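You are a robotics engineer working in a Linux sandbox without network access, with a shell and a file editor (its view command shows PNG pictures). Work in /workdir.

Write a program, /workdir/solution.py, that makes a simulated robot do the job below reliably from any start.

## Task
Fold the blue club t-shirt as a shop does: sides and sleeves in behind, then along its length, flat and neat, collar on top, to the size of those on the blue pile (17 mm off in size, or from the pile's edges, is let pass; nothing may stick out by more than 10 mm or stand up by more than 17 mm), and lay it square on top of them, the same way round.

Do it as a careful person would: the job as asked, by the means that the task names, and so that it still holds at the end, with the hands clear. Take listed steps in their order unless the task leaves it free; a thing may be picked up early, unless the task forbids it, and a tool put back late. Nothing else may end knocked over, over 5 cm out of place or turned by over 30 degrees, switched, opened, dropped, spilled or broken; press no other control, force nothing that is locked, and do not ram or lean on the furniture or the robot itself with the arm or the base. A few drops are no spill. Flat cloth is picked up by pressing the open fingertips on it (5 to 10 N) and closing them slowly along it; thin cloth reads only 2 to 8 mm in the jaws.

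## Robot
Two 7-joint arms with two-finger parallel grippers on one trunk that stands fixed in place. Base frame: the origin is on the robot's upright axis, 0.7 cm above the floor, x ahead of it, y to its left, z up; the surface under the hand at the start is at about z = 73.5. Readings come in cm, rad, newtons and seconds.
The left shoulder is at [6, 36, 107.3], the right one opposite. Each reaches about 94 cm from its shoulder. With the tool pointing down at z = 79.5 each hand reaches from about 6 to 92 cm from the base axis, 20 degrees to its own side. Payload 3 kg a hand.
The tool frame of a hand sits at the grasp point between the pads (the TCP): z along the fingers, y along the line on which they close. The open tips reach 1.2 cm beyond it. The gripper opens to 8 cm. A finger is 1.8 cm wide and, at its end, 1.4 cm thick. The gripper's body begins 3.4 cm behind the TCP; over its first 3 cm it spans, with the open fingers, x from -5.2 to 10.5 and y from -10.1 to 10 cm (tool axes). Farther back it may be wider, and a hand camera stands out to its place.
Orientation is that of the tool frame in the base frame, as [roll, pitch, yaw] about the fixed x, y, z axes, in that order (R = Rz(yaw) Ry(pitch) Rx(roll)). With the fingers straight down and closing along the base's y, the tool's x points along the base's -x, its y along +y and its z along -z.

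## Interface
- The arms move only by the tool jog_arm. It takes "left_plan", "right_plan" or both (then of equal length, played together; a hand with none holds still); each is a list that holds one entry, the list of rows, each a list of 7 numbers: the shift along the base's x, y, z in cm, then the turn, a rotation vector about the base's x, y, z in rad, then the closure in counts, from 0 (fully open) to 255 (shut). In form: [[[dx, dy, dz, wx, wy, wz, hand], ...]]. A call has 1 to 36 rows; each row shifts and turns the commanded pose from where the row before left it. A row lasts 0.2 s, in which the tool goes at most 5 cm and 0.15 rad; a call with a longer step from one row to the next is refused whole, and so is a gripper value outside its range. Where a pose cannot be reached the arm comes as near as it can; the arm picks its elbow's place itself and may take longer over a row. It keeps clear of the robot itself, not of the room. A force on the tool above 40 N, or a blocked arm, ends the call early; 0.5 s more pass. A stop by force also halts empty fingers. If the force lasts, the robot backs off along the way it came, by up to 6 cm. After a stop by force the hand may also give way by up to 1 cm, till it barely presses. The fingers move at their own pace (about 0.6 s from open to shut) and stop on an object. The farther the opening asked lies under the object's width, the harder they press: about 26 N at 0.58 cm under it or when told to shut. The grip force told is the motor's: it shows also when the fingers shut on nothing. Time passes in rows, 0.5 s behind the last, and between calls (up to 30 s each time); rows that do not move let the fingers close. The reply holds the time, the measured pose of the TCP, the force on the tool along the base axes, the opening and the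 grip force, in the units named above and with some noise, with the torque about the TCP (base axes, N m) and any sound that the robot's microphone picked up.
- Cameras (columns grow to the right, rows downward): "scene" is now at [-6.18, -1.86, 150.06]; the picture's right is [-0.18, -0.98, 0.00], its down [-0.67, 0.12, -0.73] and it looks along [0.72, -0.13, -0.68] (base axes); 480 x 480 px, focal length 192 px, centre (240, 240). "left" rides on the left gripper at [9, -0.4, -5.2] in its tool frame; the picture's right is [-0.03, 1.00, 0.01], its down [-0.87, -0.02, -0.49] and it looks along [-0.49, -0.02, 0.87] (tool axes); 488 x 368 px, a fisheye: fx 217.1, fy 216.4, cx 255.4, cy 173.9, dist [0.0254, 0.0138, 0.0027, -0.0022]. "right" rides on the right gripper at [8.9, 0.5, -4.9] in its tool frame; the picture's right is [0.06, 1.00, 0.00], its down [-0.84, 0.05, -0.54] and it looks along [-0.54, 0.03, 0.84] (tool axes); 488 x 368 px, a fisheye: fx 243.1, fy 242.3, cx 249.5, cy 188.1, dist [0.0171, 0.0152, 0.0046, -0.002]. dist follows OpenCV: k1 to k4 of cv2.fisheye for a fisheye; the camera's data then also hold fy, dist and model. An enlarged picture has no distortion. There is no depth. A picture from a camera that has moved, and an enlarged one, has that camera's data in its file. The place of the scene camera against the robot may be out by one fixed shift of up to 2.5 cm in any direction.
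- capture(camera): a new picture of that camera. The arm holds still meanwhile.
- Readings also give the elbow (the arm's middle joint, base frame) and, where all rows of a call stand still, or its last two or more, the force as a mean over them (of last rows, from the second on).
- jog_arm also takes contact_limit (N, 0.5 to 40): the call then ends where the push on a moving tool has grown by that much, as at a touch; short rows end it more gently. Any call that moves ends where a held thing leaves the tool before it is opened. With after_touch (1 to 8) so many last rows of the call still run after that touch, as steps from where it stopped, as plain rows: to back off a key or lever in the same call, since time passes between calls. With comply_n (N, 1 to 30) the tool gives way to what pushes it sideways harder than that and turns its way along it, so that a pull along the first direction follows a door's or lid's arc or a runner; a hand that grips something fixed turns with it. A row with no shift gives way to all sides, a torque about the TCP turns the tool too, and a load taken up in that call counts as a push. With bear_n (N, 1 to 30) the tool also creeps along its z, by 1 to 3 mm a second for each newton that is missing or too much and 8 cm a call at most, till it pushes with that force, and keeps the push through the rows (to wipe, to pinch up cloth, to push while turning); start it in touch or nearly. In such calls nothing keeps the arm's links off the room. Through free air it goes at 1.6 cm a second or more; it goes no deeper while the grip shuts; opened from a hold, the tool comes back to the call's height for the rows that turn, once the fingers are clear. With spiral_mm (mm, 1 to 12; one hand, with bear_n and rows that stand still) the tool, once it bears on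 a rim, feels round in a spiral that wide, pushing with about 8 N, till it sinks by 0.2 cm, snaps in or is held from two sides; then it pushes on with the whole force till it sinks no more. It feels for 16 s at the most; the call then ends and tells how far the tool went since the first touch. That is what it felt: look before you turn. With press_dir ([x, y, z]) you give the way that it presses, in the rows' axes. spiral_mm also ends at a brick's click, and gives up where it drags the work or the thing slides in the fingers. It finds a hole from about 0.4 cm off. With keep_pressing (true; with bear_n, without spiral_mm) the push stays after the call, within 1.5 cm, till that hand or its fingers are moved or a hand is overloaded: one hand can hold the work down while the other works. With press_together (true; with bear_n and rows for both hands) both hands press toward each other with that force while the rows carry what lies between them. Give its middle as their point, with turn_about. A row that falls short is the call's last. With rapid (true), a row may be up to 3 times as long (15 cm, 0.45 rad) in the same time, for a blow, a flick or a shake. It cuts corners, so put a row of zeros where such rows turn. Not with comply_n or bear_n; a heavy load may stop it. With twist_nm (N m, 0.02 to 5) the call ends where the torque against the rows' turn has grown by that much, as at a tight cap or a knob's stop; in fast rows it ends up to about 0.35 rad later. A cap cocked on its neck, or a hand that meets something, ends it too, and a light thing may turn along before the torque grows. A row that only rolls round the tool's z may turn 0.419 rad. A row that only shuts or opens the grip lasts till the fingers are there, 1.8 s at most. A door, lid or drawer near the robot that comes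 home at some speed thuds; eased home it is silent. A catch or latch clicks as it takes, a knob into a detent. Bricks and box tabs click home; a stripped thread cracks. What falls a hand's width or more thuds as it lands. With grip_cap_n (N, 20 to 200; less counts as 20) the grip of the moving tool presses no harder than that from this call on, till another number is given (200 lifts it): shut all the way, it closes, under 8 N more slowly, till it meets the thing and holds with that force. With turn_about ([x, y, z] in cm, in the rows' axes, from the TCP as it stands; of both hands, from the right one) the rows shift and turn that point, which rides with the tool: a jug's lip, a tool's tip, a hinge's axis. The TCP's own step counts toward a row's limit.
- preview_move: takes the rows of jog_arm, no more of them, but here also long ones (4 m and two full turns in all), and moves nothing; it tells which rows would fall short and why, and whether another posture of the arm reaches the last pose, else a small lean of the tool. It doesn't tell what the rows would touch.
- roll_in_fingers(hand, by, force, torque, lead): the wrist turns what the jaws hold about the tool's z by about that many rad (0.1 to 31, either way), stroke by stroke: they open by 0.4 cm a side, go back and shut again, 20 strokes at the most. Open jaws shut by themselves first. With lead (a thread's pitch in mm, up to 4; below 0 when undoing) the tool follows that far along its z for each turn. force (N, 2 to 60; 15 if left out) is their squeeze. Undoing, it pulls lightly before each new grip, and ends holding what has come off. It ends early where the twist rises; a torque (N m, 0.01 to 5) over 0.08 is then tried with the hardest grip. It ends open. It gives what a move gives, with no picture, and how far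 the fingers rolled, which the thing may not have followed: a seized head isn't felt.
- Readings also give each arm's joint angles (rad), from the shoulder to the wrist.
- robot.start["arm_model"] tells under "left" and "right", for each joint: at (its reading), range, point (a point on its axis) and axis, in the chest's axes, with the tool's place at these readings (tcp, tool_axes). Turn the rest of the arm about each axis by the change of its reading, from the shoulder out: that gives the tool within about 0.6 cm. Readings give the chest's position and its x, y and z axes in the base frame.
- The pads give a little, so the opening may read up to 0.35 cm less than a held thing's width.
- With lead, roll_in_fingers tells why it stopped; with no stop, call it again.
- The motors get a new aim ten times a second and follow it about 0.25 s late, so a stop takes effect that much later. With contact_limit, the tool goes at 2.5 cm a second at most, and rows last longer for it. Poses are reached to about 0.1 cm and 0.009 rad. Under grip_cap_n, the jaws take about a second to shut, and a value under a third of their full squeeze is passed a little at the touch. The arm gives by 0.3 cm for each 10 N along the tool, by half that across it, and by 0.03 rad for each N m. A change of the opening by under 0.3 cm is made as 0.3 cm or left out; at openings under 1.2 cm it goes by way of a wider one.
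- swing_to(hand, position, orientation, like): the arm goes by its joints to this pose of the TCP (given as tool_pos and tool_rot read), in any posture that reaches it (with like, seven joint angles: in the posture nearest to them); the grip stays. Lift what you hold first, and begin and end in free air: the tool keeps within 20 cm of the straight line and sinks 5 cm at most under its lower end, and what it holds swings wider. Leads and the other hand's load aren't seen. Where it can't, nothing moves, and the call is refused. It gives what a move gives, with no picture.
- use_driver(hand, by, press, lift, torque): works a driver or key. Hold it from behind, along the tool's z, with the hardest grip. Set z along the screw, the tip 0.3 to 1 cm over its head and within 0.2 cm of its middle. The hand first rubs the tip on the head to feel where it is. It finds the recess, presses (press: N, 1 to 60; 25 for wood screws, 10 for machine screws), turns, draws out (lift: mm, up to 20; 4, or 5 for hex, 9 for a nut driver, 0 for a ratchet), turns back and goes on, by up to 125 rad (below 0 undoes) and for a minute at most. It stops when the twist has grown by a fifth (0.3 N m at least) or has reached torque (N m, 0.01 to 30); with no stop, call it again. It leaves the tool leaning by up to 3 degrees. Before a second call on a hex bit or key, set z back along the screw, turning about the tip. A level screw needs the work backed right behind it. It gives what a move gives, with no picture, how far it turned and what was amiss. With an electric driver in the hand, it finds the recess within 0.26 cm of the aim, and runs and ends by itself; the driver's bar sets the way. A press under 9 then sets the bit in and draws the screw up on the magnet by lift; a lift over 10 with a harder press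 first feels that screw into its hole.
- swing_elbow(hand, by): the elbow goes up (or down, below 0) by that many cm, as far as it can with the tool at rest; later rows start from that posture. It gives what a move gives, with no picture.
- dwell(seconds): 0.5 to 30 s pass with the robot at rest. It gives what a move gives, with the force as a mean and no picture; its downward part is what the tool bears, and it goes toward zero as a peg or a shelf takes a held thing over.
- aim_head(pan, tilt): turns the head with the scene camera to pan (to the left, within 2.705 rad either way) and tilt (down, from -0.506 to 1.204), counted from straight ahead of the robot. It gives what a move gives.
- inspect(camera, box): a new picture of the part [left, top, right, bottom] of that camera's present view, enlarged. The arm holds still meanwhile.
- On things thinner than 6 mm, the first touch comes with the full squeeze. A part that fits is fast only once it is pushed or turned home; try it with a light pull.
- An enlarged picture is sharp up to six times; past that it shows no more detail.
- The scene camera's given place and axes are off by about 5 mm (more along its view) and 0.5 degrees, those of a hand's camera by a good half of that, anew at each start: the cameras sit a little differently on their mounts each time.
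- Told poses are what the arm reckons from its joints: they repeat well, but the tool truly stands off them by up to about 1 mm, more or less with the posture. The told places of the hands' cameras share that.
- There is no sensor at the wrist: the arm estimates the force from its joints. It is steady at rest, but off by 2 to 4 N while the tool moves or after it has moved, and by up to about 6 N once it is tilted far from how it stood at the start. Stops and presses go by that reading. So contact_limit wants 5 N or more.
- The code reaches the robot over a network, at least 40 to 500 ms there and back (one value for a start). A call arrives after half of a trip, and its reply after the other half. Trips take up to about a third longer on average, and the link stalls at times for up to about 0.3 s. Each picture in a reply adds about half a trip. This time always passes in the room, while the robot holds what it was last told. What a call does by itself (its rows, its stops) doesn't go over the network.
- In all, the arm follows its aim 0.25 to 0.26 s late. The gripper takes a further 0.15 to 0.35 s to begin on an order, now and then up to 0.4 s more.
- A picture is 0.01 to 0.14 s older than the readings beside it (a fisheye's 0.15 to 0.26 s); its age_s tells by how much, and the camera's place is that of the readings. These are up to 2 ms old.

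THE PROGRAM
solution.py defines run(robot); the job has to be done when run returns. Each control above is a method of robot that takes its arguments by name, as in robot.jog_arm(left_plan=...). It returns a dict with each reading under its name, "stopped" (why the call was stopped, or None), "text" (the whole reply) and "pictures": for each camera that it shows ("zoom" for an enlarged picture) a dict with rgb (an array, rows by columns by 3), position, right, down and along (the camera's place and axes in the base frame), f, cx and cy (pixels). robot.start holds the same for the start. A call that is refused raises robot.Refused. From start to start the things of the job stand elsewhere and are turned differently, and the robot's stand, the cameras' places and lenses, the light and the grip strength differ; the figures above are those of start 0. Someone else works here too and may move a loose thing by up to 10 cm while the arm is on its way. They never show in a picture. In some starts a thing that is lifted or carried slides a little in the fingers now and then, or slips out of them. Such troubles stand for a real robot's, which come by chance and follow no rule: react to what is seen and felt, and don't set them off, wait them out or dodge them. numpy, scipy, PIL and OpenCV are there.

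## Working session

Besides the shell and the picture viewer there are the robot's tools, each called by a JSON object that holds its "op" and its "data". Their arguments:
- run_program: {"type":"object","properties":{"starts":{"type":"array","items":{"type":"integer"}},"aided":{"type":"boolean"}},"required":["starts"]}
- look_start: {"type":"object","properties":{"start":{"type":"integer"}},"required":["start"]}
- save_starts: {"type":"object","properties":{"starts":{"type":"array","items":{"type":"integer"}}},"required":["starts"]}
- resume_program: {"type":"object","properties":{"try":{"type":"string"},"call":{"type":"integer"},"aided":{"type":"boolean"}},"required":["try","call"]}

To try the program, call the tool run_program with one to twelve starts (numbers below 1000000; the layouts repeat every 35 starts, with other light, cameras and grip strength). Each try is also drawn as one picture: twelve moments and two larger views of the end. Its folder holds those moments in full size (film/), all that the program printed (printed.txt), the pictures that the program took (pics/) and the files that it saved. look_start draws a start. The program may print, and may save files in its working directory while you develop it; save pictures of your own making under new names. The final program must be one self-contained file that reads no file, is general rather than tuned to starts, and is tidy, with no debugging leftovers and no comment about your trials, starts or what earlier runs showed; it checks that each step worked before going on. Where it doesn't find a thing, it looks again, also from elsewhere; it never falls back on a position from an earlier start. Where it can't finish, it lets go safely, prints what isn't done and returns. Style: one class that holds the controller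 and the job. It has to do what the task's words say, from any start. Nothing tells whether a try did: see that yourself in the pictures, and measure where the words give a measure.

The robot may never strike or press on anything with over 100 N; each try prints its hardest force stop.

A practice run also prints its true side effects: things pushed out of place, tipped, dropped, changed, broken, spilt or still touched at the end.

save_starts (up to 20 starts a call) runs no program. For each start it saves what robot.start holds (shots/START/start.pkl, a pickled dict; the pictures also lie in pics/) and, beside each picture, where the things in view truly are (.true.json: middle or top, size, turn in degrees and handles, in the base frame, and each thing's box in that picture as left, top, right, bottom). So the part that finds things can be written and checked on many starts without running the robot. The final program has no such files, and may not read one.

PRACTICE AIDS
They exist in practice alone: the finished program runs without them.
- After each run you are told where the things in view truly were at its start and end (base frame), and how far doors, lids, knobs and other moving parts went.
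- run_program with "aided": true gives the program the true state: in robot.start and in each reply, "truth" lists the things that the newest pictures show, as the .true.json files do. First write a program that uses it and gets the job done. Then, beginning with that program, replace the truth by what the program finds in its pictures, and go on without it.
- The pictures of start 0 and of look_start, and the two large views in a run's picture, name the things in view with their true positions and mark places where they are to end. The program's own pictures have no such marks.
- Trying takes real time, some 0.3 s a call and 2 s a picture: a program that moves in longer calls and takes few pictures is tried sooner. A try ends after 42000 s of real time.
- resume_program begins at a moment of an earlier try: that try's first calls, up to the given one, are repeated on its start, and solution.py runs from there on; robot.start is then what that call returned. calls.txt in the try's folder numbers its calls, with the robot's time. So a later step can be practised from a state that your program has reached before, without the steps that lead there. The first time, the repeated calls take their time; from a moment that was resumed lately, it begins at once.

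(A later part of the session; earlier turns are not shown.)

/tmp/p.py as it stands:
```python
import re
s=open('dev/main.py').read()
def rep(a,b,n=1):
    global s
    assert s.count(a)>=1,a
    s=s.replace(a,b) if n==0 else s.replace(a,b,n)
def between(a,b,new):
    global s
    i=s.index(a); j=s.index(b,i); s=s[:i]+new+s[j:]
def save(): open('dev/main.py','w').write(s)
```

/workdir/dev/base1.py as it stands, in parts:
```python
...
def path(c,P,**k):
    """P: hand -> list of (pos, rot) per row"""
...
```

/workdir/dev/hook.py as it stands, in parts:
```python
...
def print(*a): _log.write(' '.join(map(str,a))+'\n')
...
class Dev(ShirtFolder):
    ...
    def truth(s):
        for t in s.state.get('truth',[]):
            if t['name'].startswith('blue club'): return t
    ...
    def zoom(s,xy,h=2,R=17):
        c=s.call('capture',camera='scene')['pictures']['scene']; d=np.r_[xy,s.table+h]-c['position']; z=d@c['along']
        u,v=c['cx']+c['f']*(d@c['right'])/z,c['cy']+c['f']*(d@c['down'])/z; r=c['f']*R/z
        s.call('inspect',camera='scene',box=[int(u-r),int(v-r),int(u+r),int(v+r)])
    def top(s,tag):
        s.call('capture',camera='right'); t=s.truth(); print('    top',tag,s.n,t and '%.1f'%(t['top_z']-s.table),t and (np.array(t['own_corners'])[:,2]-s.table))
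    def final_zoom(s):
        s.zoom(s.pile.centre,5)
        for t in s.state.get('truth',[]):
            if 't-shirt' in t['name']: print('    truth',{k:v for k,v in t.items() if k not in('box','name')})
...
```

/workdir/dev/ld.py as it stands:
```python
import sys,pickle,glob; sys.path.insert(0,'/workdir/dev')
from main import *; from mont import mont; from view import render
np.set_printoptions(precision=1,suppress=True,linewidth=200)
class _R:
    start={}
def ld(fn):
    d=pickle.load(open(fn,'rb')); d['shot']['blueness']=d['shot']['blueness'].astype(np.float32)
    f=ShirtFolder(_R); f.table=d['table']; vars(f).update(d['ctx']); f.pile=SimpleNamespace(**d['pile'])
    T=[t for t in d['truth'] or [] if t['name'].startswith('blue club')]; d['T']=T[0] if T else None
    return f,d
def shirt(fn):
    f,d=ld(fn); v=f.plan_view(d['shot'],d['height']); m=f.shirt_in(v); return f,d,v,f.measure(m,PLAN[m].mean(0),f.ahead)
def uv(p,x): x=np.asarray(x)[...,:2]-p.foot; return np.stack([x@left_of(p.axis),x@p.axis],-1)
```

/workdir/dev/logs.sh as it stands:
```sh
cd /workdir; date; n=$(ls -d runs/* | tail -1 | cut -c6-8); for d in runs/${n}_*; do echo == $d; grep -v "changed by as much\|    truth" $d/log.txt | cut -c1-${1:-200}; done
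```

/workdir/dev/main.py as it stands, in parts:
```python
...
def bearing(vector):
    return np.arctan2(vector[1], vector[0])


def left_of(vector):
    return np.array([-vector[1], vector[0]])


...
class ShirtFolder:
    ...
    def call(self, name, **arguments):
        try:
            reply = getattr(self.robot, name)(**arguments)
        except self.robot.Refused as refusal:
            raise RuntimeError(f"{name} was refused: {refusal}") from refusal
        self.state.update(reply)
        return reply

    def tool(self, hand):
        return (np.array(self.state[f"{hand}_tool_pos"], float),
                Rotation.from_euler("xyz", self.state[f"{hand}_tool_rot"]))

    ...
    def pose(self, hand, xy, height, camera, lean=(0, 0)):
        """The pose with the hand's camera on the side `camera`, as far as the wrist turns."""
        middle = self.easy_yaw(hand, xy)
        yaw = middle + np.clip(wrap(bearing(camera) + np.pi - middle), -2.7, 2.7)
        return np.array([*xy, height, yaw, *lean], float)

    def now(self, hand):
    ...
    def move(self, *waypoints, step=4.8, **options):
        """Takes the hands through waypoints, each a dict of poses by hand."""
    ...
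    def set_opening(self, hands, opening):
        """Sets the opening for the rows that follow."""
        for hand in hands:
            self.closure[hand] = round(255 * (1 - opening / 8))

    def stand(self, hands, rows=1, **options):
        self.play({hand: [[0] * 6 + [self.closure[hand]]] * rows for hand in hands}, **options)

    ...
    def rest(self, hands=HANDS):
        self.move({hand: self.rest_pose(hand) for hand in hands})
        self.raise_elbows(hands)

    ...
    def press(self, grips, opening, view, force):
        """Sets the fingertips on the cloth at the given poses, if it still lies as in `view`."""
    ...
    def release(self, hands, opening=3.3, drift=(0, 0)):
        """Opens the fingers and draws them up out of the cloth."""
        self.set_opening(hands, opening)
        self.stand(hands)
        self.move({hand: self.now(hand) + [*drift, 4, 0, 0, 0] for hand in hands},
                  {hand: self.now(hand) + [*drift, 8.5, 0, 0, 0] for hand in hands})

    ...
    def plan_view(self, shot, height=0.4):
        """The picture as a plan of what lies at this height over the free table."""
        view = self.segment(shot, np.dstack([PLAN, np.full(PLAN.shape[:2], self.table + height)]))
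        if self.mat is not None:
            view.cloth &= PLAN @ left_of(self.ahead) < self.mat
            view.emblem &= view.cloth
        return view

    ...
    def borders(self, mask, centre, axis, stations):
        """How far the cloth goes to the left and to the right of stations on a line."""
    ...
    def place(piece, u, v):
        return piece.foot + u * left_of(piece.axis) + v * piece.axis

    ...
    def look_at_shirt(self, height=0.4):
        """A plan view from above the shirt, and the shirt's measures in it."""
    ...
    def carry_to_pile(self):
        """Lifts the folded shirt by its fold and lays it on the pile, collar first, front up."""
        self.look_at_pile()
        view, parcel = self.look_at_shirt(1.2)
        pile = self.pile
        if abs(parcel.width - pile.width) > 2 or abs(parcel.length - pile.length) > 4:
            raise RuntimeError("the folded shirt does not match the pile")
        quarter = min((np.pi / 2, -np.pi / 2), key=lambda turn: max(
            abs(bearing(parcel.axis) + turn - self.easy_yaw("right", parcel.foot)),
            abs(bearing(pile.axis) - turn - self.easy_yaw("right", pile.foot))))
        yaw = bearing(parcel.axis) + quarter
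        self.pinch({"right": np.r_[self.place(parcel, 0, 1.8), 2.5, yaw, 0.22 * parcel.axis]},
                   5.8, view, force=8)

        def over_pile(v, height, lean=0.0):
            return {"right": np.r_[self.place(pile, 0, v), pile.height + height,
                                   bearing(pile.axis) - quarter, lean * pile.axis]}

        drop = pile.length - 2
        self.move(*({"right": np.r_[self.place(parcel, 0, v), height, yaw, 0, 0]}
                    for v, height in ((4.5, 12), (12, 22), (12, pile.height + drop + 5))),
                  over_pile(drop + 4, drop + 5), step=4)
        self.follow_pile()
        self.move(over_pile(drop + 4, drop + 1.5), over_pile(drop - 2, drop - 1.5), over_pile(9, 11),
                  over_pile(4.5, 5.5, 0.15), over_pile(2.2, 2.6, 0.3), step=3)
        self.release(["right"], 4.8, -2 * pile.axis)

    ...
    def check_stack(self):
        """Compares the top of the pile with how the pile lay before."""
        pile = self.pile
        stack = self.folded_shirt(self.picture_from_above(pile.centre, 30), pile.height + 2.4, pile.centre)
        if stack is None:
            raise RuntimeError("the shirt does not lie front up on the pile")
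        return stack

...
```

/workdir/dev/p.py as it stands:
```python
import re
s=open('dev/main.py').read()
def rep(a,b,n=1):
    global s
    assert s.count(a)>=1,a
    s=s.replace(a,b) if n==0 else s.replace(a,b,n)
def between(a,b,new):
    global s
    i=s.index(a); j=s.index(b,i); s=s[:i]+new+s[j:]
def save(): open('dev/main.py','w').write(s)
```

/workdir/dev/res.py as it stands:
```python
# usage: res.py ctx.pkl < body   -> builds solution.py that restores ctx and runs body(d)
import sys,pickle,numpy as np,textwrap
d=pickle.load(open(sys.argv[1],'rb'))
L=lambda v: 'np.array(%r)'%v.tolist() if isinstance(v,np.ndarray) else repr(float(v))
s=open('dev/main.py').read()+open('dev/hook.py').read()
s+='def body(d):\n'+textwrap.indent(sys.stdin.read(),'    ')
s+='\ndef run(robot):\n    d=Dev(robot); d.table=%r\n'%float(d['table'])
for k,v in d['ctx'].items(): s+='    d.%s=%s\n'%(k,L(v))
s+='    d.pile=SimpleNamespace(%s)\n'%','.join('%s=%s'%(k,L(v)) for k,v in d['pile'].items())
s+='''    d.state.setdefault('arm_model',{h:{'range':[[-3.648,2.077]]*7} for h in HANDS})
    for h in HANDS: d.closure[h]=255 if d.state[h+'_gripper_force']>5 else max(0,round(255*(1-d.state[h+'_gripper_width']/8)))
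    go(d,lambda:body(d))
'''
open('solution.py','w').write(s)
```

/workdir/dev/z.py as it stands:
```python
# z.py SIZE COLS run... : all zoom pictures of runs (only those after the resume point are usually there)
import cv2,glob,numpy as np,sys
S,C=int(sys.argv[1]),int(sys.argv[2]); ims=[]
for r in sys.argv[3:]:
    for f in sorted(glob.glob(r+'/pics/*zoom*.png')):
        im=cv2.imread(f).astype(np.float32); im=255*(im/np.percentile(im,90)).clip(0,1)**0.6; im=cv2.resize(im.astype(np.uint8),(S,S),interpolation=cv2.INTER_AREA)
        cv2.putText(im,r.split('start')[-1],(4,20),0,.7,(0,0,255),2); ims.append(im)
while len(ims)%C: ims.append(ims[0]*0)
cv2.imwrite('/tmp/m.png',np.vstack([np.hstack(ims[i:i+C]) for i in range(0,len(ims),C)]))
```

View /tmp/m.png

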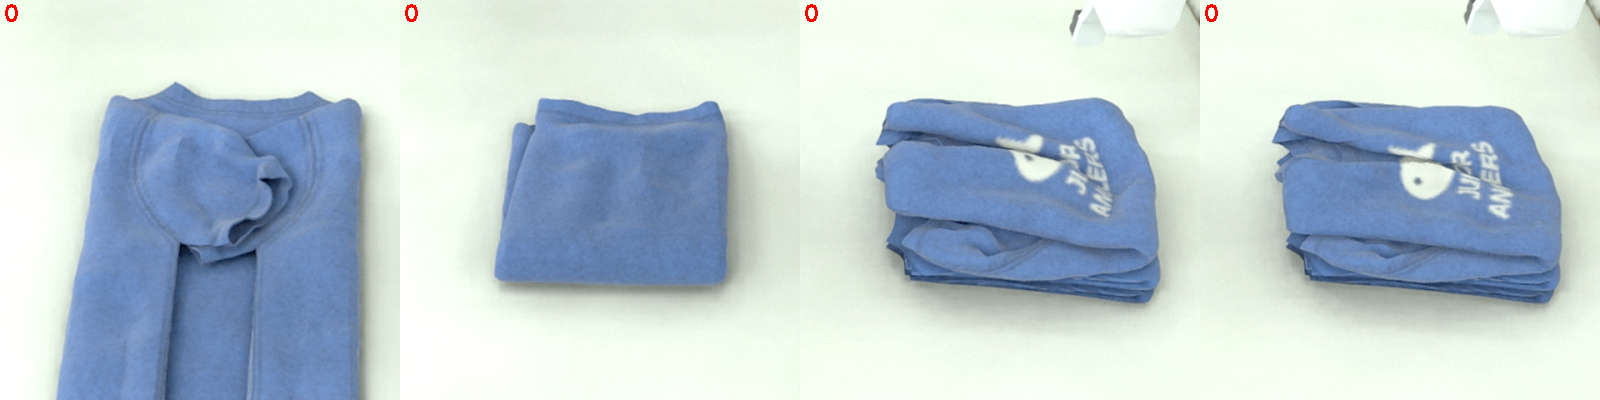

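```bash
cd /workdir
sed -n '155,166p' runs/025_start0/calls.txt; ls runs/025_start0/*.pkl; cat > /tmp/b.py <<'E'
v,p=d.look_at_shirt(1.2); L=left_of(p.axis); yaw=bearing(p.axis)+np.pi/2
def side(xyz,R):
    c=d.call('capture',camera='left')['pictures']['left']; e=xyz-c['position']; x,y,z=e@c['right'],e@c['down'],e@c['along']; r=np.hypot(x,y); g=np.arctan2(r,z)/r*c['f']
    u,w=c['cx']+x*g,c['cy']+y*g; q=c['f']*R/np.linalg.norm(e); d.call('inspect',camera='left',box=[int(max(0,u-q)),int(max(0,w-q)),int(min(487,u+q)),int(min(367,w+q))])
d.set_opening(['left'],8); d.move({'left':d.pose('left',d.place(p,36,3),12,-L,-0.9*L)})
g={'right':np.r_[d.place(p,U,V),H,yaw,LEAN*p.axis]}
d.press(g,OPEN,None,F); print(d.now('right'),d.state['right_force']); side(d.tool('right')[0],9)
d.set_opening(g,0); d.stand(g); print(d.now('right'),d.state['right_force'],d.state['right_gripper_width']); side(d.tool('right')[0],9)
d.move(*({'right':np.r_[d.place(p,0,a),h,yaw,0,0]} for a,h in((4.5,12),(12,22),(12,29))),step=4)
d.move({'left':d.pose('left',d.place(p,40,12),15,-L,-1.1*L)}); side(d.tool('right')[0]-[0,0,10],14); d.zoom(d.place(p,0,12),19,14)
t=d.truth(); print(d.state['right_gripper_width'],np.array([t['neck']]+t['own_corners'])-d.tool('right')[0]); d.pile=None
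E
(echo "U,V,H,LEAN,OPEN,F=0,3.2,2.8,0.22,8,10"; cat /tmp/b.py) | python3 dev/res.py runs/025_start0/v09_shirt.pkl
```

```text
155 347.2 s inspect
156 350.1 s jog_arm
157 350.2 s capture
158 352.9 s jog_arm
159 353.0 s capture
160 356.1 s jog_arm
161 356.1 s capture
162 357.8 s jog_arm
163 359.4 s jog_arm
164 361.7 s jog_arm
165 367.2 s jog_arm
166 367.3 s capture
runs/025_start0/v01_shirt.pkl
runs/025_start0/v02_shirt.pkl
runs/025_start0/v03_shirt.pkl
runs/025_start0/v04_shirt.pkl
runs/025_start0/v05_shirt.pkl
runs/025_start0/v06_shirt.pkl
runs/025_start0/v07_shirt.pkl
runs/025_start0/v08_pile.pkl
runs/025_start0/v09_shirt.pkl
runs/025_start0/v10_over.pkl
runs/025_start0/v11_stack.pkl
```

{"op": "resume_program", "data": {"try": "025_start0", "call": 159, "aided": true}}

```text
start 0: the program ran to its end; ended at 373 s after 16 calls; force stops 0; side effects: club tee is still touched; picture: runs/026_start0/film.png
truly, at the start (base frame, cm): blue club t-shirt middle [64.9, -3.9, 76.1], its own corners (two of the hem, then the upper outer ends) [[66.6, -4.9, 73.6], [64.1, 1.3, 73.6], [62.5, 5.2, 74.0], [70.4, -12.2, 73.6]], the middle of its top edge [66.6, 7.4, 73.6], 24% lying open; folded club t-shirt middle [67.0, -35.3, 76.5]; red spare spool middle [56.7, 46.0, 75.4], turned -76.0 degrees; blue washer tub middle [45.9, 48.4, 75.5], turned -52.0 degrees; folded club t-shirt middle [67.6, -35.9, 74.5]; pink leader spool middle [64.5, 49.7, 75.4], turned -142.0 degrees; orange bearing carton middle [48.3, 54.2, 75.6], turned -121.0 degrees; purple wax stick middle [63.4, 57.4, 76.3], turned -141.0 degrees; yellow grease jar middle [55.5, 59.2, 75.5], turned -88.0 degrees
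truly, at the end (base frame, cm): blue club t-shirt middle [70.9, 4.8, 95.7], its own corners (two of the hem, then the upper outer ends) [[72.1, 1.3, 85.5], [71.2, 6.8, 85.2], [71.3, 1.3, 94.5], [71.3, 10.1, 94.2]], the middle of its top edge [68.0, 5.3, 84.8], 11% lying open; pink leader spool middle [64.5, 49.7, 75.4], turned -142.0 degrees; green cleaner bottle middle [81.6, 49.6, 78.1], turned -148.0 degrees; amber oil dropper middle [69.9, 57.5, 77.7], turned -110.0 degrees; white swab tube middle [75.9, 58.5, 77.1], turned -51.0 degrees; purple wax stick middle [63.4, 57.4, 76.3], turned -141.0 degrees; red spare spool middle [56.7, 46.0, 75.4], turned -76.0 degrees; yellow grease jar middle [55.5, 59.2, 75.5], turned -88.0 degrees; orange bearing carton middle [48.3, 54.2, 75.6], turned -121.0 degrees; blue washer tub middle [45.9, 48.4, 75.5], turned -52.0 degrees
```

```bash
cd /workdir && sh dev/logs.sh 200; python3 dev/z.py 400 4 runs/026_start0
```

```text
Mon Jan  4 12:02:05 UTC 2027
== runs/026_start0
    look 2 c[69.2  5.1] a-0.9 L21.5 W19.2 area 398 flat/sl 0 0.705 0.699 off 0.1 open 0.27 top 3.4
[61.8  5.2  2.3  1.6  0.2 -0. ] [-2.2, -2.3, 9.5]
[61.9  5.2  2.2  1.6  0.2 -0. ] [2.0, 0.6, 3.6] 0.88
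0.85 [[ -2.6   0.3 -17.5]
 [  1.5  -3.7 -16.8]
 [  0.6   1.8 -17.1]
 [  0.9  -3.7  -7.8]
 [  0.8   5.1  -8.1]]
end n16 t372 real127
```

View /tmp/m.png

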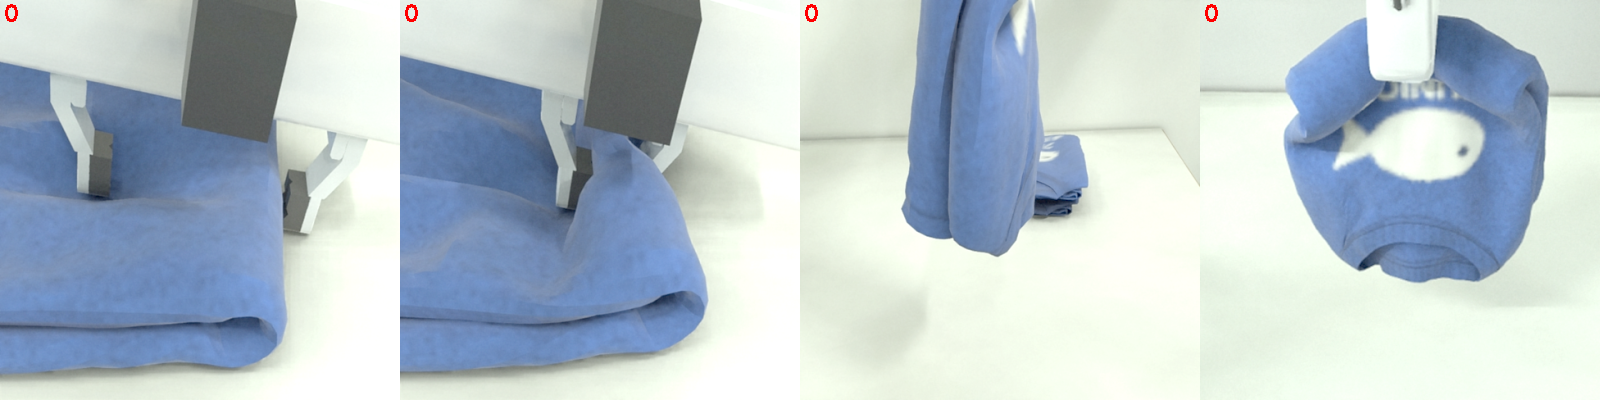

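```bash
cd /workdir && python3 dev/tab.py > /tmp/tab.txt 2>&1; python3 - <<'E'
import sys,re; sys.path.insert(0,'dev')
from geo import *
for l in open('/tmp/tab.txt'):
    w=l.split(); s=int(w[0]); yaw=np.radians(float(w[2])); mat=float(re.search(r'mat (\S+)',l)[1])
    T,pl=truth(s)
    if not pl: print(s,'none'); continue
    p=max(pl,key=lambda p:p['top_z']); C=np.array(p['corners'])[:,:2]; c=C.mean(0)
    E=[np.linalg.norm(C[i]-C[i-1]) for i in range(4)]; i=np.argmin(E); ax=c-(C[i]+C[i-1])/2; ax/=np.linalg.norm(ax)
    n=np.array([-np.sin(yaw),np.cos(yaw)]); tcp=c-6*ax; k=ax@n
    print('%d: ang %.0f tcp %s wall %.0f k %.2f R%.0f far%.0f'%(s,np.degrees(np.arctan2(ax[1],ax[0])),tcp.round(),tcp@n-(mat-100),k,np.linalg.norm(tcp-[6,-36]),np.linalg.norm(c+13*ax-[6,-36])),end=' | ' if s%2==0 else '\n')
E
grep -h "wall" runs/02[01]*/log.txt runs/019*/log.txt runs/018*/log.txt | grep table | cut -c1-70
```

```text
0: ang 85 tcp [ 66. -42.] wall 19 k 1.00 R61 far63 | 1: ang -24 tcp [ 41. -38.] wall 21 k -0.26 R35 far53
2 none
3: ang 19 tcp [ 42. -33.] wall 26 k 0.27 R37 far55
4: ang 47 tcp [ 55. -34.] wall 26 k 0.65 R49 far64 | 5: ang -23 tcp [ 62. -32.] wall 26 k -0.32 R56 far73
6: ang -31 tcp [ 59. -27.] wall 32 k -0.43 R54 far69 | 7: ang 4 tcp [ 42. -44.] wall 21 k 0.31 R37 far55
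8: ang 27 tcp [ 60. -39.] wall 23 k 0.48 R54 far71 | 9: ang 20 tcp [ 47. -33.] wall 26 k 0.45 R41 far59
10: ang 3 tcp [ 61. -43.] wall 28 k -0.20 R56 far74 | 11: ang -13 tcp [ 49. -47.] wall 27 k -0.30 R44 far63
12: ang 7 tcp [ 39. -34.] wall 28 k 0.06 R33 far52 | 13: ang -16 tcp [ 52. -41.] wall -10 k -0.16 R46 far65
14: ang -36 tcp [ 56. -24.] wall 28 k -0.64 R52 far66 | 15: ang -31 tcp [ 63. -28.] wall 30 k -0.52 R58 far73
16: ang -48 tcp [ 57. -30.] wall 29 k -0.81 R51 far64 | 17: ang 9 tcp [ 58. -21.] wall 17 k -0.06 R54 far73
18: ang 76 tcp [ 54. -51.] wall 17 k 0.99 R51 far53 | 19: ang -59 tcp [ 49. -36.] wall 31 k -0.80 R43 far55
20: ang 35 tcp [ 49. -43.] wall 16 k 0.63 R43 far58 | 21: ang -27 tcp [ 60. -34.] wall 32 k -0.60 R54 far71
22: ang 15 tcp [ 49. -28.] wall 17 k 0.06 R44 far63 | 23: ang 8 tcp [ 39. -32.] wall 32 k 0.25 R33 far52
24: ang 46 tcp [ 54. -44.] wall 16 k 0.79 R49 far61 | 25: ang -47 tcp [ 67. -29.] wall 28 k -0.71 R61 far74
26: ang -8 tcp [ 39. -43.] wall 27 k 0.11 R34 far53 | 27: ang 41 tcp [ 64. -24.] wall 27 k 0.51 R59 far76
28: ang 24 tcp [ 62. -32.] wall 26 k 0.33 R56 far74 | 29: ang -29 tcp [ 54. -32.] wall 33 k -0.32 R48 far65
30: ang 6 tcp [ 64. -40.] wall 25 k 0.17 R58 far77 | 31: ang 70 tcp [ 57. -51.] wall 19 k 0.99 R54 far58
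32: ang 21 tcp [ 53. -28.] wall -2 k 0.33 R48 far66 | 33: ang 20 tcp [ 47. -43.] wall 19 k 0.20 R41 far58
34: ang 16 tcp [ 66. -37.] wall 23 k 0.04 R60 far78 |     table 73.54 yaw -2.0 near 41.2 mat 40.5 wall -60.8 origin [42.9  6
    table 74.03 yaw -7.5 near 24.4 mat 38.5 wall -63.8 origin [35.6  2
    table 73.28 yaw 12.2 near 46.5 mat 16.0 wall -92.0 origin [49.9 -3
    table 75.14 yaw 1.8 near 25.0 mat 40.0 wall -61.2 origin [34.7 10.
    table 75.03 yaw -6.2 near 33.5 mat 46.0 wall -54.8 origin [36.7 13
    table 74.23 yaw 12.2 near 36.7 mat 16.5 wall -92.0 origin [40.  -4
    table 74.57 yaw 0.0 near 33.4 mat 41.0 wall -59.4 origin [35.   7.
    table 73.88 yaw -13.5 near 35.6 mat 45.5 wall -54.6 origin [39.2  
```

```bash
cd /workdir && cat > /tmp/e.py <<'E'
exec(open('dev/p.py').read())
rep('''self.place(parcel, 0, 1.8), 2.5, yaw, 0.22 * parcel.axis]},
                   5.8, view, force=8)''','''self.place(parcel, 0, 3.2), 2.8, yaw, 0.22 * parcel.axis]},
                   8, view, force=10)''')
rep("drop = pile.length - 2\n","drop, lean = pile.length - 4, 0.35 - 0.15 * max(0, pile.axis @ left_of(self.ahead))\n")
rep("((4.5, 12), (12, 22), (12, pile.height + drop + 5))),\n                  over_pile(drop + 4, drop + 5), step=4)","((5.5, 11), (13, 20), (13, pile.height + drop + 5))),\n                  over_pile(drop + 7, drop + 5), step=4)")
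between("        self.move(over_pile(drop + 4, drop + 1.5)","        self.release([\"right\"], 4.8",'''        self.move(over_pile(drop + 7, drop + 1.5), over_pile(drop + 1, drop - 1), over_pile(10.5, 10),
                  over_pile(6.6, 5.5, lean / 2), over_pile(4.5, 2.7, lean), step=3)
''')
save()
E
python3 /tmp/e.py; python3 dev/res.py runs/025_start0/v09_shirt.pkl <<'E'
d.carry_to_pile(); d.top('laid'); d.rest(); d.final_zoom()
pile=d.pile
def over(u,v,h): return {"right": d.pose("right", d.place(pile, u, v), pile.height + h, -pile.axis)}
d.move(over(0,8,12))
for op,pts in((8,((0,2),(0,7),(0,12),(0,17))),(2,((0,2),(0,6),(0,10),(0,14)))):
    d.set_opening(['right'],op); d.stand(['right'])
    for u,v in pts:
        d.move(over(u,v,6.5),over(u,v,3.2),over(u,v,2.5)); F=d.state['right_force'][2]; h=d.now('right')[2]; d.move(over(u,v,7)); d.top('%s F%.0f h%.1f'%((op,u,v),F,h))
try: d.check_stack()
finally: d.rest()
E
```

```text
(no output)
```

{"op": "resume_program", "data": {"try": "025_start0", "call": 159, "aided": true}}

```text
start 0: the program ran to its end; ended at 411 s after 50 calls; force stops 0; side effects: none; picture: runs/027_start0/film.png
truly, at the start (base frame, cm): blue club t-shirt middle [64.9, -3.9, 76.1], its own corners (two of the hem, then the upper outer ends) [[66.6, -4.9, 73.6], [64.1, 1.3, 73.6], [62.5, 5.2, 74.0], [70.4, -12.2, 73.6]], the middle of its top edge [66.6, 7.4, 73.6], 24% lying open; folded club t-shirt middle [67.0, -35.3, 76.5]; red spare spool middle [56.7, 46.0, 75.4], turned -76.0 degrees; blue washer tub middle [45.9, 48.4, 75.5], turned -52.0 degrees; folded club t-shirt middle [67.6, -35.9, 74.5]; pink leader spool middle [64.5, 49.7, 75.4], turned -142.0 degrees; orange bearing carton middle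 [48.3, 54.2, 75.6], turned -121.0 degrees; purple wax stick middle [63.4, 57.4, 76.3], turned -141.0 degrees; yellow grease jar middle [55.5, 59.2, 75.5], turned -88.0 degrees
truly, at the end (base frame, cm): blue club t-shirt middle [67.4, -38.2, 78.4], its own corners (two of the hem, then the upper outer ends) [[65.0, -27.3, 78.1], [71.7, -29.0, 78.5], [63.6, -35.3, 78.2], [73.5, -37.2, 79.0]], the middle of its top edge [69.9, -26.9, 78.1], 27% lying open; red spare spool middle [56.7, 46.0, 75.4], turned -76.0 degrees; folded club t-shirt middle [67.0, -35.3, 76.3]; pink leader spool middle [64.5, 49.7, 75.4], turned -142.0 degrees; folded club t-shirt middle [67.6, -35.9, 74.4]; blue washer tub middle [45.9, 48.4, 75.5], turned -52.0 degrees; purple wax stick middle [63.4, 57.4, 76.3], turned -141.0 degrees; orange bearing carton middle [48.3, 54.2, 75.6], turned -121.0 degrees; yellow grease jar middle [55.5, 59.2, 75.5], turned -88.0 degrees; amber oil dropper middle [69.9, 57.5, 77.7], turned -110.0 degrees; green cleaner bottle middle [81.6, 49.6, 78.1], turned -148.0 degrees; white swab tube middle [75.9, 58.5, 77.1], turned -51.0 degrees
```

```bash
cd /workdir && sh dev/logs.sh 200 | grep -v "^  File\|^    [a-z~ ]*[(~^]"; python3 dev/view.py 1 500 runs/027*/v*stack.pkl; cp /tmp/m.png /tmp/a.png; python3 dev/z.py 500 2 runs/027_start0; python3 -c "
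import cv2,numpy as np; cv2.imwrite('/tmp/m.png',np.hstack([cv2.imread('/tmp/m.png'),cv2.imread('/tmp/a.png')]))"; python3 dev/t6.py runs/027*
```

```text
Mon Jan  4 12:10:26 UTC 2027
== runs/027_start0
carry_to_pile n0 t353 real0
    pile 2 c[ 67.2 -35.7] a84.7 L22.1 W18.5 h3.69 e[ 66.3 -37. ] ea84.7
    look 4 c[69.3  5.1] a-0.7 L21.5 W19.2 area 396 flat/sl 0 0.701 0.698 off 0.3 open 0.27 top 3.4
    pinch 9 diff 0.05 r [61.9  5.1  2.1] lean0.22 F4 w0.88 dt 10.1
    over: emblem moved [-0.7  0.2] hang [17.2 17.3 17.2]
    top laid 15 8.3 [5.1 6.  4.9 6.1]
check_stack n45 t406 real434
    -> c[ 68.  -36.9] a83.2 L22.9 W19.0 h6.09 e[ 67.8 -38. ] ea77.8
end n48 t411 real439
027_start0 parcel L21.5 W19.2 neck [-0.2 19.6] hem [20.3 20.6] top 3.4
   pile L22.1 W18.5 | fold [-1.  -1.7 -2.1] sides [8.9 8.6 8.6] [ 9.9 10.8 10.4] neck [-1.9 20. ] hem [19.1 18.1] top 7.3 
   corners [[-8.7, -1.4], [9.1, 0.3], [-9.2, 18.8], [5.9, 20.7]] pile [[-6.7, -0.1], [7.0, -0.0], [-9.2, 20.2], [9.4, 20.4]]
```

View /tmp/m.png

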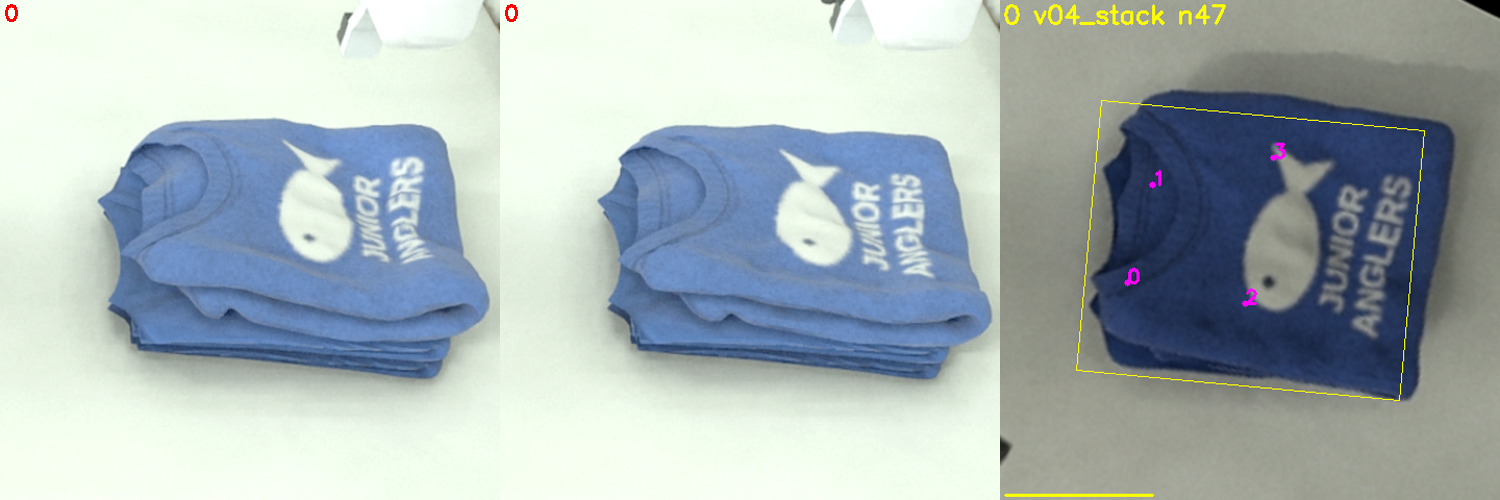

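```bash
cd /workdir && grep "top " runs/027_start0/log.txt | cut -c1-100; cut -c1-30,125-250 runs/027_start0/arm.txt | sed -n 5,12p; ls runs/027_start0/film runs/027_start0/pics | head -60 | tr '\n' ' '
```

```text
    look 4 c[69.3  5.1] a-0.7 L21.5 W19.2 area 396 flat/sl 0 0.701 0.698 off 0.3 open 0.27 top 3.4
    top laid 15 8.3 [5.1 6.  4.9 6.1]
    top (8, 0, 2) F3 h6.3 23 7.8 [5.1 6.  4.8 6.1]
    top (8, 0, 7) F3 h6.3 26 7.8 [5.1 6.  4.8 6. ]
    top (8, 0, 12) F4 h6.3 29 7.4 [5.1 5.4 4.7 5.5]
    top (8, 0, 17) F4 h6.2 32 7.3 [4.6 5.  4.7 5.5]
    top (2, 0, 2) F3 h6.2 36 7.3 [4.6 5.  4.7 5.5]
    top (2, 0, 6) F1 h6.3 39 7.3 [4.6 5.  4.7 5.5]
    top (2, 0, 10) F2 h6.2 42 7.3 [4.6 5.  4.7 5.5]
    top (2, 0, 14) F4 h6.2 45 7.3 [4.6 5.  4.7 5.5]
8 jog_a t364.6 wall 36 [58.2 4 2.3  1.6  0.2  0. ] e[ 34. -25. 121.] q[ 0.3  0.9  0.4  1.7 -0.8  0.6 -0.4]
9 jog_a t368.3 wall 36 [58.2 4 2.1  1.6  0.2 -0. ] e[ 33. -24. 121.] q[ 0.3  0.9  0.4  1.7 -0.8  0.6 -0.4]
10 jog_a t372.9 wall 25 [58.2 .7  26.7  -0.1  -0.    0. ] e[ 25. -35. 134.] q[-0.1  0.4  0.4  1.8 -0.1  1.   0.4]
12 jog_a t376.6 wall 15 [58.2 .    6.4  -0.1   0.    0.2] e[ 30. -45. 128.] q[-0.5  0.6  0.4  2.  -0.   0.6 -0.1]
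13 jog_a t377.9 wall 15 [58.2 .1   6.4  -0.1   0.    0.2] e[ 30. -45. 128.] q[-0.5  0.6  0.4  2.  -0.   0.6 -0.1]
14 jog_a t379.0 wall 16 [58.2 .   14.9  -0.1   0.    0.2] e[ 26. -45. 132.] q[-0.6  0.5  0.4  2.   0.   0.7 -0.1]
16 jog_a t382.1 wall 25 [58.2 .5  29.9   1.5  -0.    0. ] e[ 13. -35. 139.] q[-0.6 -0.   0.7  2.2  0.   1.  -1.4]
19 jog_a t384.4 wall 17 [58.2 .5  15.7   1.5   0.    0. ] e[ 26. -44. 132.] q[-0.6  0.5  0.6  2.  -0.4  0.8 -1.3]
runs/027_start0/film: 00_353s.png 01_353s.png 02_373s.png 03_373s.png 04_382s.png 05_382s.png 06_403s.png 07_403s.png 08_411s.png 09_411s.png 10_411s.png 11_411s.png  runs/027_start0/pics: 198_right.json 198_right.png 200_right.json 200_right.png 202_right.json 202_right.png 204_right.json 204_right.png 210_right.json 210_right.png 214_right.json 214_right.png 216_scene.json 216_scene.png 217_zoom.json 217_zoom.png 222_right.json 222_right.png 225_right.json 225_right.png 228_right.json 228_right.png 231_right.json 231_right.png 235_right.json 235_right.png 238_right.json 238_right.png 242_right.json 242_right.png 245_right.json 245_right.png 247_right.json 247_right.png 249_scene.json 249_scene.png 250_zoom.json 250_zoom.png 
```

```bash
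cd /workdir && python3 - <<'E'
import cv2,numpy as np,glob
a=cv2.imread('runs/027_start0/pics/210_right.png'); b=cv2.imread('runs/027_start0/film/02_373s.png'); print(b.shape)
g=lambda im:(255*(im/np.percentile(im,92)).clip(0,1)**.7).astype(np.uint8)
b=cv2.resize(b[130:260,290:420],(552,552),interpolation=cv2.INTER_CUBIC)
cv2.imwrite('/tmp/m.png',np.hstack([g(cv2.resize(a,(732,552))),g(b)]))
E
```

```text
(400, 640, 3)
```

View /tmp/m.png

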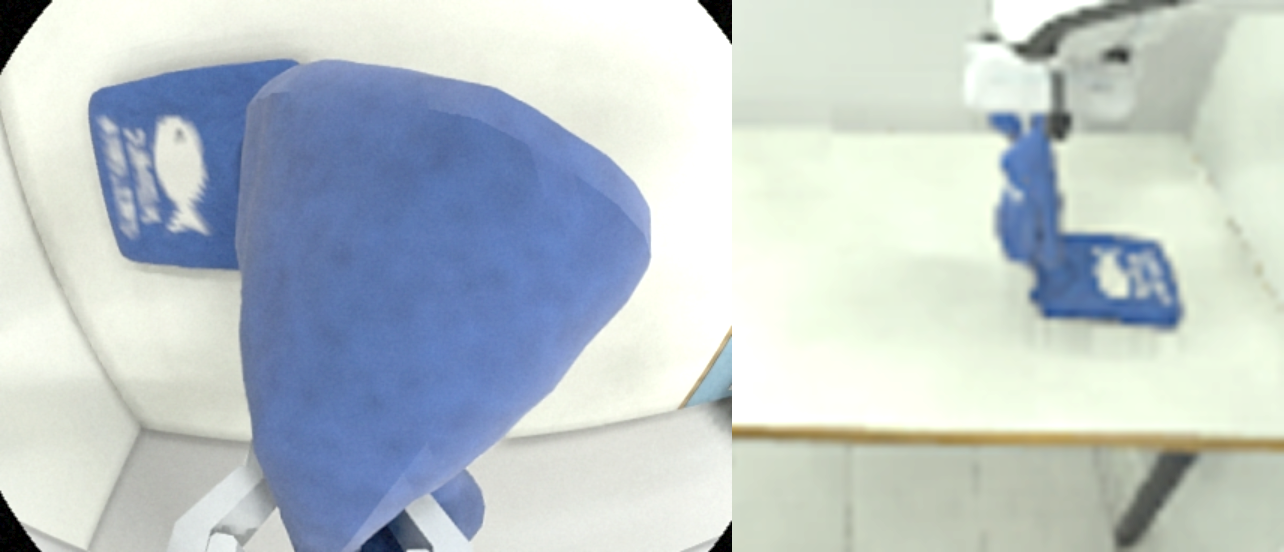

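```bash
cd /workdir && cat > dev/t10.py <<'E'
exec(open('dev/ld.py').read())
for run in sys.argv[1:]:
  for tag in('over','stack'):
    for fn in sorted(glob.glob(run+'/v*%s.pkl'%tag))[-1:]:
        f,d=ld(fn); T=d['T']; pl=f.pile
        P=lambda c:np.c_[uv(pl,np.array(c)),np.array(c)[:,2]-f.table].round(1).tolist()
        print(fn[5:],'tcp',uv(pl,d['hands']['right']),'neck,centre',P([T['neck'],T['centre']]),'own',P(T['own_corners']))
E
python3 dev/t10.py runs/02[57]*; python3 - <<'E'
exec(open('dev/ld.py').read())
for r in (0,3,6,19,2):
    f,d=ld('runs/021_start%d/v01_pile.pkl'%r); pl=f.pile; m=f.plan_view(d['shot'],3.2).cloth; b=f.borders(m,pl.foot,pl.axis,[1,2,4,7,10,13,16,19]); print(r,b['left']+b['right'],'emblem',uv(pl,pl.emblem),'L%.1f'%pl.length)
E
```

```text
025_start0/v10_over.pkl tcp [-0.  24.2] neck,centre [[-0.5, 23.3, 7.8], [-0.6, 24.4, 18.2]] own [[4.6, 19.7, 6.3], [-8.5, 21.5, 7.2], [3.2, 24.3, 15.0], [-4.6, 24.5, 14.7]]
025_start0/v11_stack.pkl tcp [ 5.5 14. ] neck,centre [[-1.7, 21.1, 4.5], [-0.4, 11.8, 5.1]] own [[7.3, 20.9, 3.9], [-10.0, 20.6, 2.6], [2.8, 15.3, 5.1], [-5.9, 15.9, 4.9]]
027_start0/v03_over.pkl tcp [ 0.1 25. ] neck,centre [[-0.8, 29.1, 9.5], [-0.1, 24.9, 19.9]] own [[2.8, 24.2, 9.4], [-2.7, 24.7, 9.5], [3.2, 24.2, 18.3], [-5.3, 24.4, 18.6]]
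027_start0/v04_stack.pkl tcp [ 5.5 14.1] neck,centre [[-1.9, 20.0, 4.6], [-0.4, 8.5, 4.9]] own [[3.0, 19.1, 4.6], [-3.9, 18.1, 5.0], [3.6, 11.0, 4.7], [-6.4, 10.1, 5.5]]
0 [16.5 17.1 17.7 17.8 18.3 18.5 18.5 18.2] emblem [0.8 9.7] L22.3
3 [15.9 16.6 17.1 17.3 17.7 18.  18.  17.8] emblem [0.8 9.3] L21.7
6 [16.2 17.1 17.3 17.5 18.2 18.3 18.4 18.2] emblem [0.8 9.5] L22.0
19 [16.3 17.1 17.5 17.8 18.1 18.3 18.4 18.5] emblem [0.8 9.5] L22.1
2 [16.5 17.3 17.7 17.7 18.1 18.4 18.3 18.3] emblem [0.8 9.3] L21.7
```

```bash
cd /workdir
cat > dev/zs.sh <<'E'
cd /workdir; r=$(ls -d runs/* | tail -1); grep -v "^  File\|^    [a-z~. =_]*[(~^]\|    truth" $r/log.txt | cut -c1-170; python3 dev/view.py 1 400 $(ls $r/v*stack.pkl | tail -1); cp /tmp/m.png /tmp/a.png; python3 dev/z.py 400 $(ls $r/pics/*zoom.png | wc -l) $r; python3 -c "
import cv2,numpy as np; cv2.imwrite('/tmp/m.png',np.hstack([cv2.imread('/tmp/m.png'),cv2.imread('/tmp/a.png')]))"; python3 dev/t6.py $r
E
python3 dev/res.py runs/027_start0/v03_over.pkl <<'E'
pile=d.pile
def over(u,v,h): return {"right": d.pose("right", d.place(pile, u, v), pile.height + h, -pile.axis)}
def st(tag):
    d.top(tag); t=d.truth(); print('      ',uv(pile,t['neck']),uv(pile,t['corners']).round(1).tolist())
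d.set_opening(['right'],1); d.move(over(0,8,12)); st('start')
for v in (2,6,10,14,17.5):
    d.move(over(0,v,6.5),over(0,v,3.4),over(0,v,2.9)); d.set_opening(['right'],8); d.stand(['right']); F=d.state['right_force'][2]; d.move(over(0,v,7.5)); st('v%s F%.0f'%(v,F))
    d.set_opening(['right'],1); d.stand(['right'])
try: d.check_stack()
finally: d.rest()
E
```

```text
(no output)
```

{"op": "resume_program", "data": {"try": "027_start0", "call": 174, "aided": true}}

```text
start 0: the program ran to its end; ended at 382 s after 4 calls; force stops 0; side effects: none; picture: runs/028_start0/film.png
truly, at the start (base frame, cm): blue club t-shirt middle [64.9, -3.9, 76.1], its own corners (two of the hem, then the upper outer ends) [[66.6, -4.9, 73.6], [64.1, 1.3, 73.6], [62.5, 5.2, 74.0], [70.4, -12.2, 73.6]], the middle of its top edge [66.6, 7.4, 73.6], 24% lying open; folded club t-shirt middle [67.0, -35.3, 76.5]; red spare spool middle [56.7, 46.0, 75.4], turned -76.0 degrees; blue washer tub middle [45.9, 48.4, 75.5], turned -52.0 degrees; folded club t-shirt middle [67.6, -35.9, 74.5]; pink leader spool middle [64.5, 49.7, 75.4], turned -142.0 degrees; orange bearing carton middle [48.3, 54.2, 75.6], turned -121.0 degrees; purple wax stick middle [63.4, 57.4, 76.3], turned -141.0 degrees; yellow grease jar middle [55.5, 59.2, 75.5], turned -88.0 degrees
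truly, at the end (base frame, cm): blue club t-shirt middle [67.4, -38.1, 78.9], its own corners (two of the hem, then the upper outer ends) [[65.2, -27.5, 78.6], [71.4, -29.3, 79.5], [63.7, -35.3, 78.4], [73.2, -37.0, 79.6]], the middle of its top edge [69.9, -27.1, 78.7], 26% lying open; folded club t-shirt middle [67.0, -35.3, 76.4]; folded club t-shirt middle [67.6, -35.9, 74.4]; red spare spool middle [56.7, 46.0, 75.4], turned -76.0 degrees; pink leader spool middle [64.5, 49.7, 75.4], turned -142.0 degrees; blue washer tub middle [45.9, 48.4, 75.5], turned -52.0 degrees; purple wax stick middle [63.4, 57.4, 76.3], turned -141.0 degrees; orange bearing carton middle [48.3, 54.2, 75.6], turned -121.0 degrees; yellow grease jar middle [55.5, 59.2, 75.5], turned -88.0 degrees; amber oil dropper middle [69.9, 57.5, 77.7], turned -110.0 degrees; green cleaner bottle middle [81.6, 49.6, 78.1], turned -148.0 degrees; white swab tube middle [75.9, 58.5, 77.1], turned -51.0 degrees
```

```bash
sh /workdir/dev/zs.sh
```

```text
    top start 2 8.3 [5.1 6.  4.9 6.1]
Traceback (most recent call last):
NameError: name 'uv' is not defined

end n2 t382 real8
ls: cannot access 'runs/028_start0/v*stack.pkl': No such file or directory
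Traceback (most recent call last):
  File "/workdir/dev/view.py", line 36, in <module>
    mont([render(f) for f in sys.argv[3:]],cols=int(sys.argv[1]),size=int(sys.argv[2]))
    ~~~~^^^^^^^^^^^^^^^^^^^^^^^^^^^^^^^^^^^^^^^^^^^^^^^^^^^^^^^^^^^^^^^^^^^^^^^^^^^^^^^
  File "/workdir/dev/mont.py", line 9, in mont
    H=max(i.shape[0] for i in ims); W=max(i.shape[1] for i in ims)
ValueError: max() iterable argument is empty
Traceback (most recent call last):
  File "<string>", line 2, in <module>
    import cv2,numpy as np; cv2.imwrite('/tmp/m.png',np.hstack([cv2.imread('/tmp/m.png'),cv2.imread('/tmp/a.png')]))
                                                     ~~~~~~~~~^^^^^^^^^^^^^^^^^^^^^^^^^^^^^^^^^^^^^^^^^^^^^^^^^^^^^
ValueError: all the input array dimensions except for the concatenation axis must match exactly, but along dimension 0, the array at index 0 has size 400 and the array at index 1 has size 552
```

View /tmp/m.png

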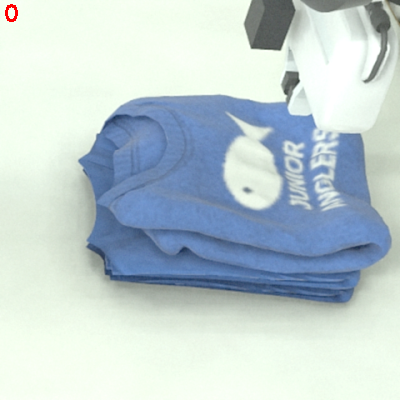

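```bash
cd /workdir && L='def uv(p,x): x=np.asarray(x)[...,:2]-p.foot; return np.stack([x@left_of(p.axis),x@p.axis],-1)'; echo "$L" >> dev/hook.py; echo "$L" >> solution.py
```

```text
(no output)
```

{"op": "resume_program", "data": {"try": "027_start0", "call": 174, "aided": true}}

```text
start 0: the program ran to its end; ended at 414 s after 32 calls; force stops 0; side effects: none; picture: runs/029_start0/film.png
truly, at the start (base frame, cm): blue club t-shirt middle [64.9, -3.9, 76.1], its own corners (two of the hem, then the upper outer ends) [[66.6, -4.9, 73.6], [64.1, 1.3, 73.6], [62.5, 5.2, 74.0], [70.4, -12.2, 73.6]], the middle of its top edge [66.6, 7.4, 73.6], 24% lying open; folded club t-shirt middle [67.0, -35.3, 76.5]; red spare spool middle [56.7, 46.0, 75.4], turned -76.0 degrees; blue washer tub middle [45.9, 48.4, 75.5], turned -52.0 degrees; folded club t-shirt middle [67.6, -35.9, 74.5]; pink leader spool middle [64.5, 49.7, 75.4], turned -142.0 degrees; orange bearing carton middle [48.3, 54.2, 75.6], turned -121.0 degrees; purple wax stick middle [63.4, 57.4, 76.3], turned -141.0 degrees; yellow grease jar middle [55.5, 59.2, 75.5], turned -88.0 degrees
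truly, at the end (base frame, cm): blue club t-shirt middle [67.7, -38.2, 78.4], its own corners (two of the hem, then the upper outer ends) [[65.2, -27.4, 78.2], [72.7, -29.2, 78.4], [63.9, -35.3, 78.3], [74.0, -37.2, 78.9]], the middle of its top edge [70.6, -27.2, 78.1], 28% lying open; red spare spool middle [56.7, 46.0, 75.4], turned -76.0 degrees; folded club t-shirt middle [67.0, -35.3, 76.3]; pink leader spool middle [64.5, 49.7, 75.4], turned -142.0 degrees; folded club t-shirt middle [67.6, -35.9, 74.4]; blue washer tub middle [45.9, 48.4, 75.5], turned -52.0 degrees; purple wax stick middle [63.4, 57.4, 76.3], turned -141.0 degrees; orange bearing carton middle [48.3, 54.2, 75.6], turned -121.0 degrees; yellow grease jar middle [55.5, 59.2, 75.5], turned -88.0 degrees; amber oil dropper middle [69.9, 57.5, 77.7], turned -110.0 degrees; green cleaner bottle middle [81.6, 49.6, 78.1], turned -148.0 degrees; white swab tube middle [75.9, 58.5, 77.1], turned -51.0 degrees
```

```bash
sh /workdir/dev/zs.sh
```

```text
    top start 2 8.3 [5.1 6.  4.9 6.1]
       [-1.9 19.8] [[-8.8, 18.7], [5.8, 20.7], [9.0, 0.8], [-8.7, -1.0]]
    top v2 F4 6 7.8 [5.1 6.  4.9 6.1]
       [-1.9 19.7] [[-8.8, 18.7], [5.7, 20.7], [9.2, 0.4], [-8.7, -1.2]]
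    top v6 F1 11 7.8 [5.1 6.  4.8 6.1]
       [-1.9 19.7] [[-8.8, 18.7], [5.7, 20.7], [9.2, 0.4], [-8.7, -1.2]]
    top v10 F3 16 7.6 [4.9 5.7 4.8 5.5]
       [-2.5 19.3] [[-9.7, 18.6], [5.7, 20.1], [9.0, 0.6], [-8.9, -1.5]]
    top v14 F-0 21 7.6 [4.9 5.1 4.8 5.4]
       [-3.1 19.7] [[-10.7, 18.4], [5.1, 20.3], [8.9, 0.8], [-8.9, -1.7]]
    top v17.5 F2 26 7.2 [4.7 4.9 4.8 5.4]
       [-2.6 19.8] [[-10.4, 18.7], [5.9, 20.1], [9.2, 0.4], [-8.9, -1.7]]
check_stack n27 t409 real163
    -> c[ 68.3 -37.1] a82.7 L23.0 W19.5 h6.09 e[ 68.2 -38.3] ea77.8
end n30 t414 real167
029_start0 
   pile L22.1 W18.5 | fold [-1.2 -1.9 -2.3] sides [8.8 8.4 8.6] [10.4 11.4 11.2] neck [-2.6 19.8] hem [19.1 18. ] top 7.2 
   corners [[-8.9, -1.7], [9.2, 0.4], [-10.4, 18.7], [5.9, 20.1]] pile [[-6.7, -0.1], [7.0, -0.0], [-9.2, 20.2], [9.5, 20.4]]
```

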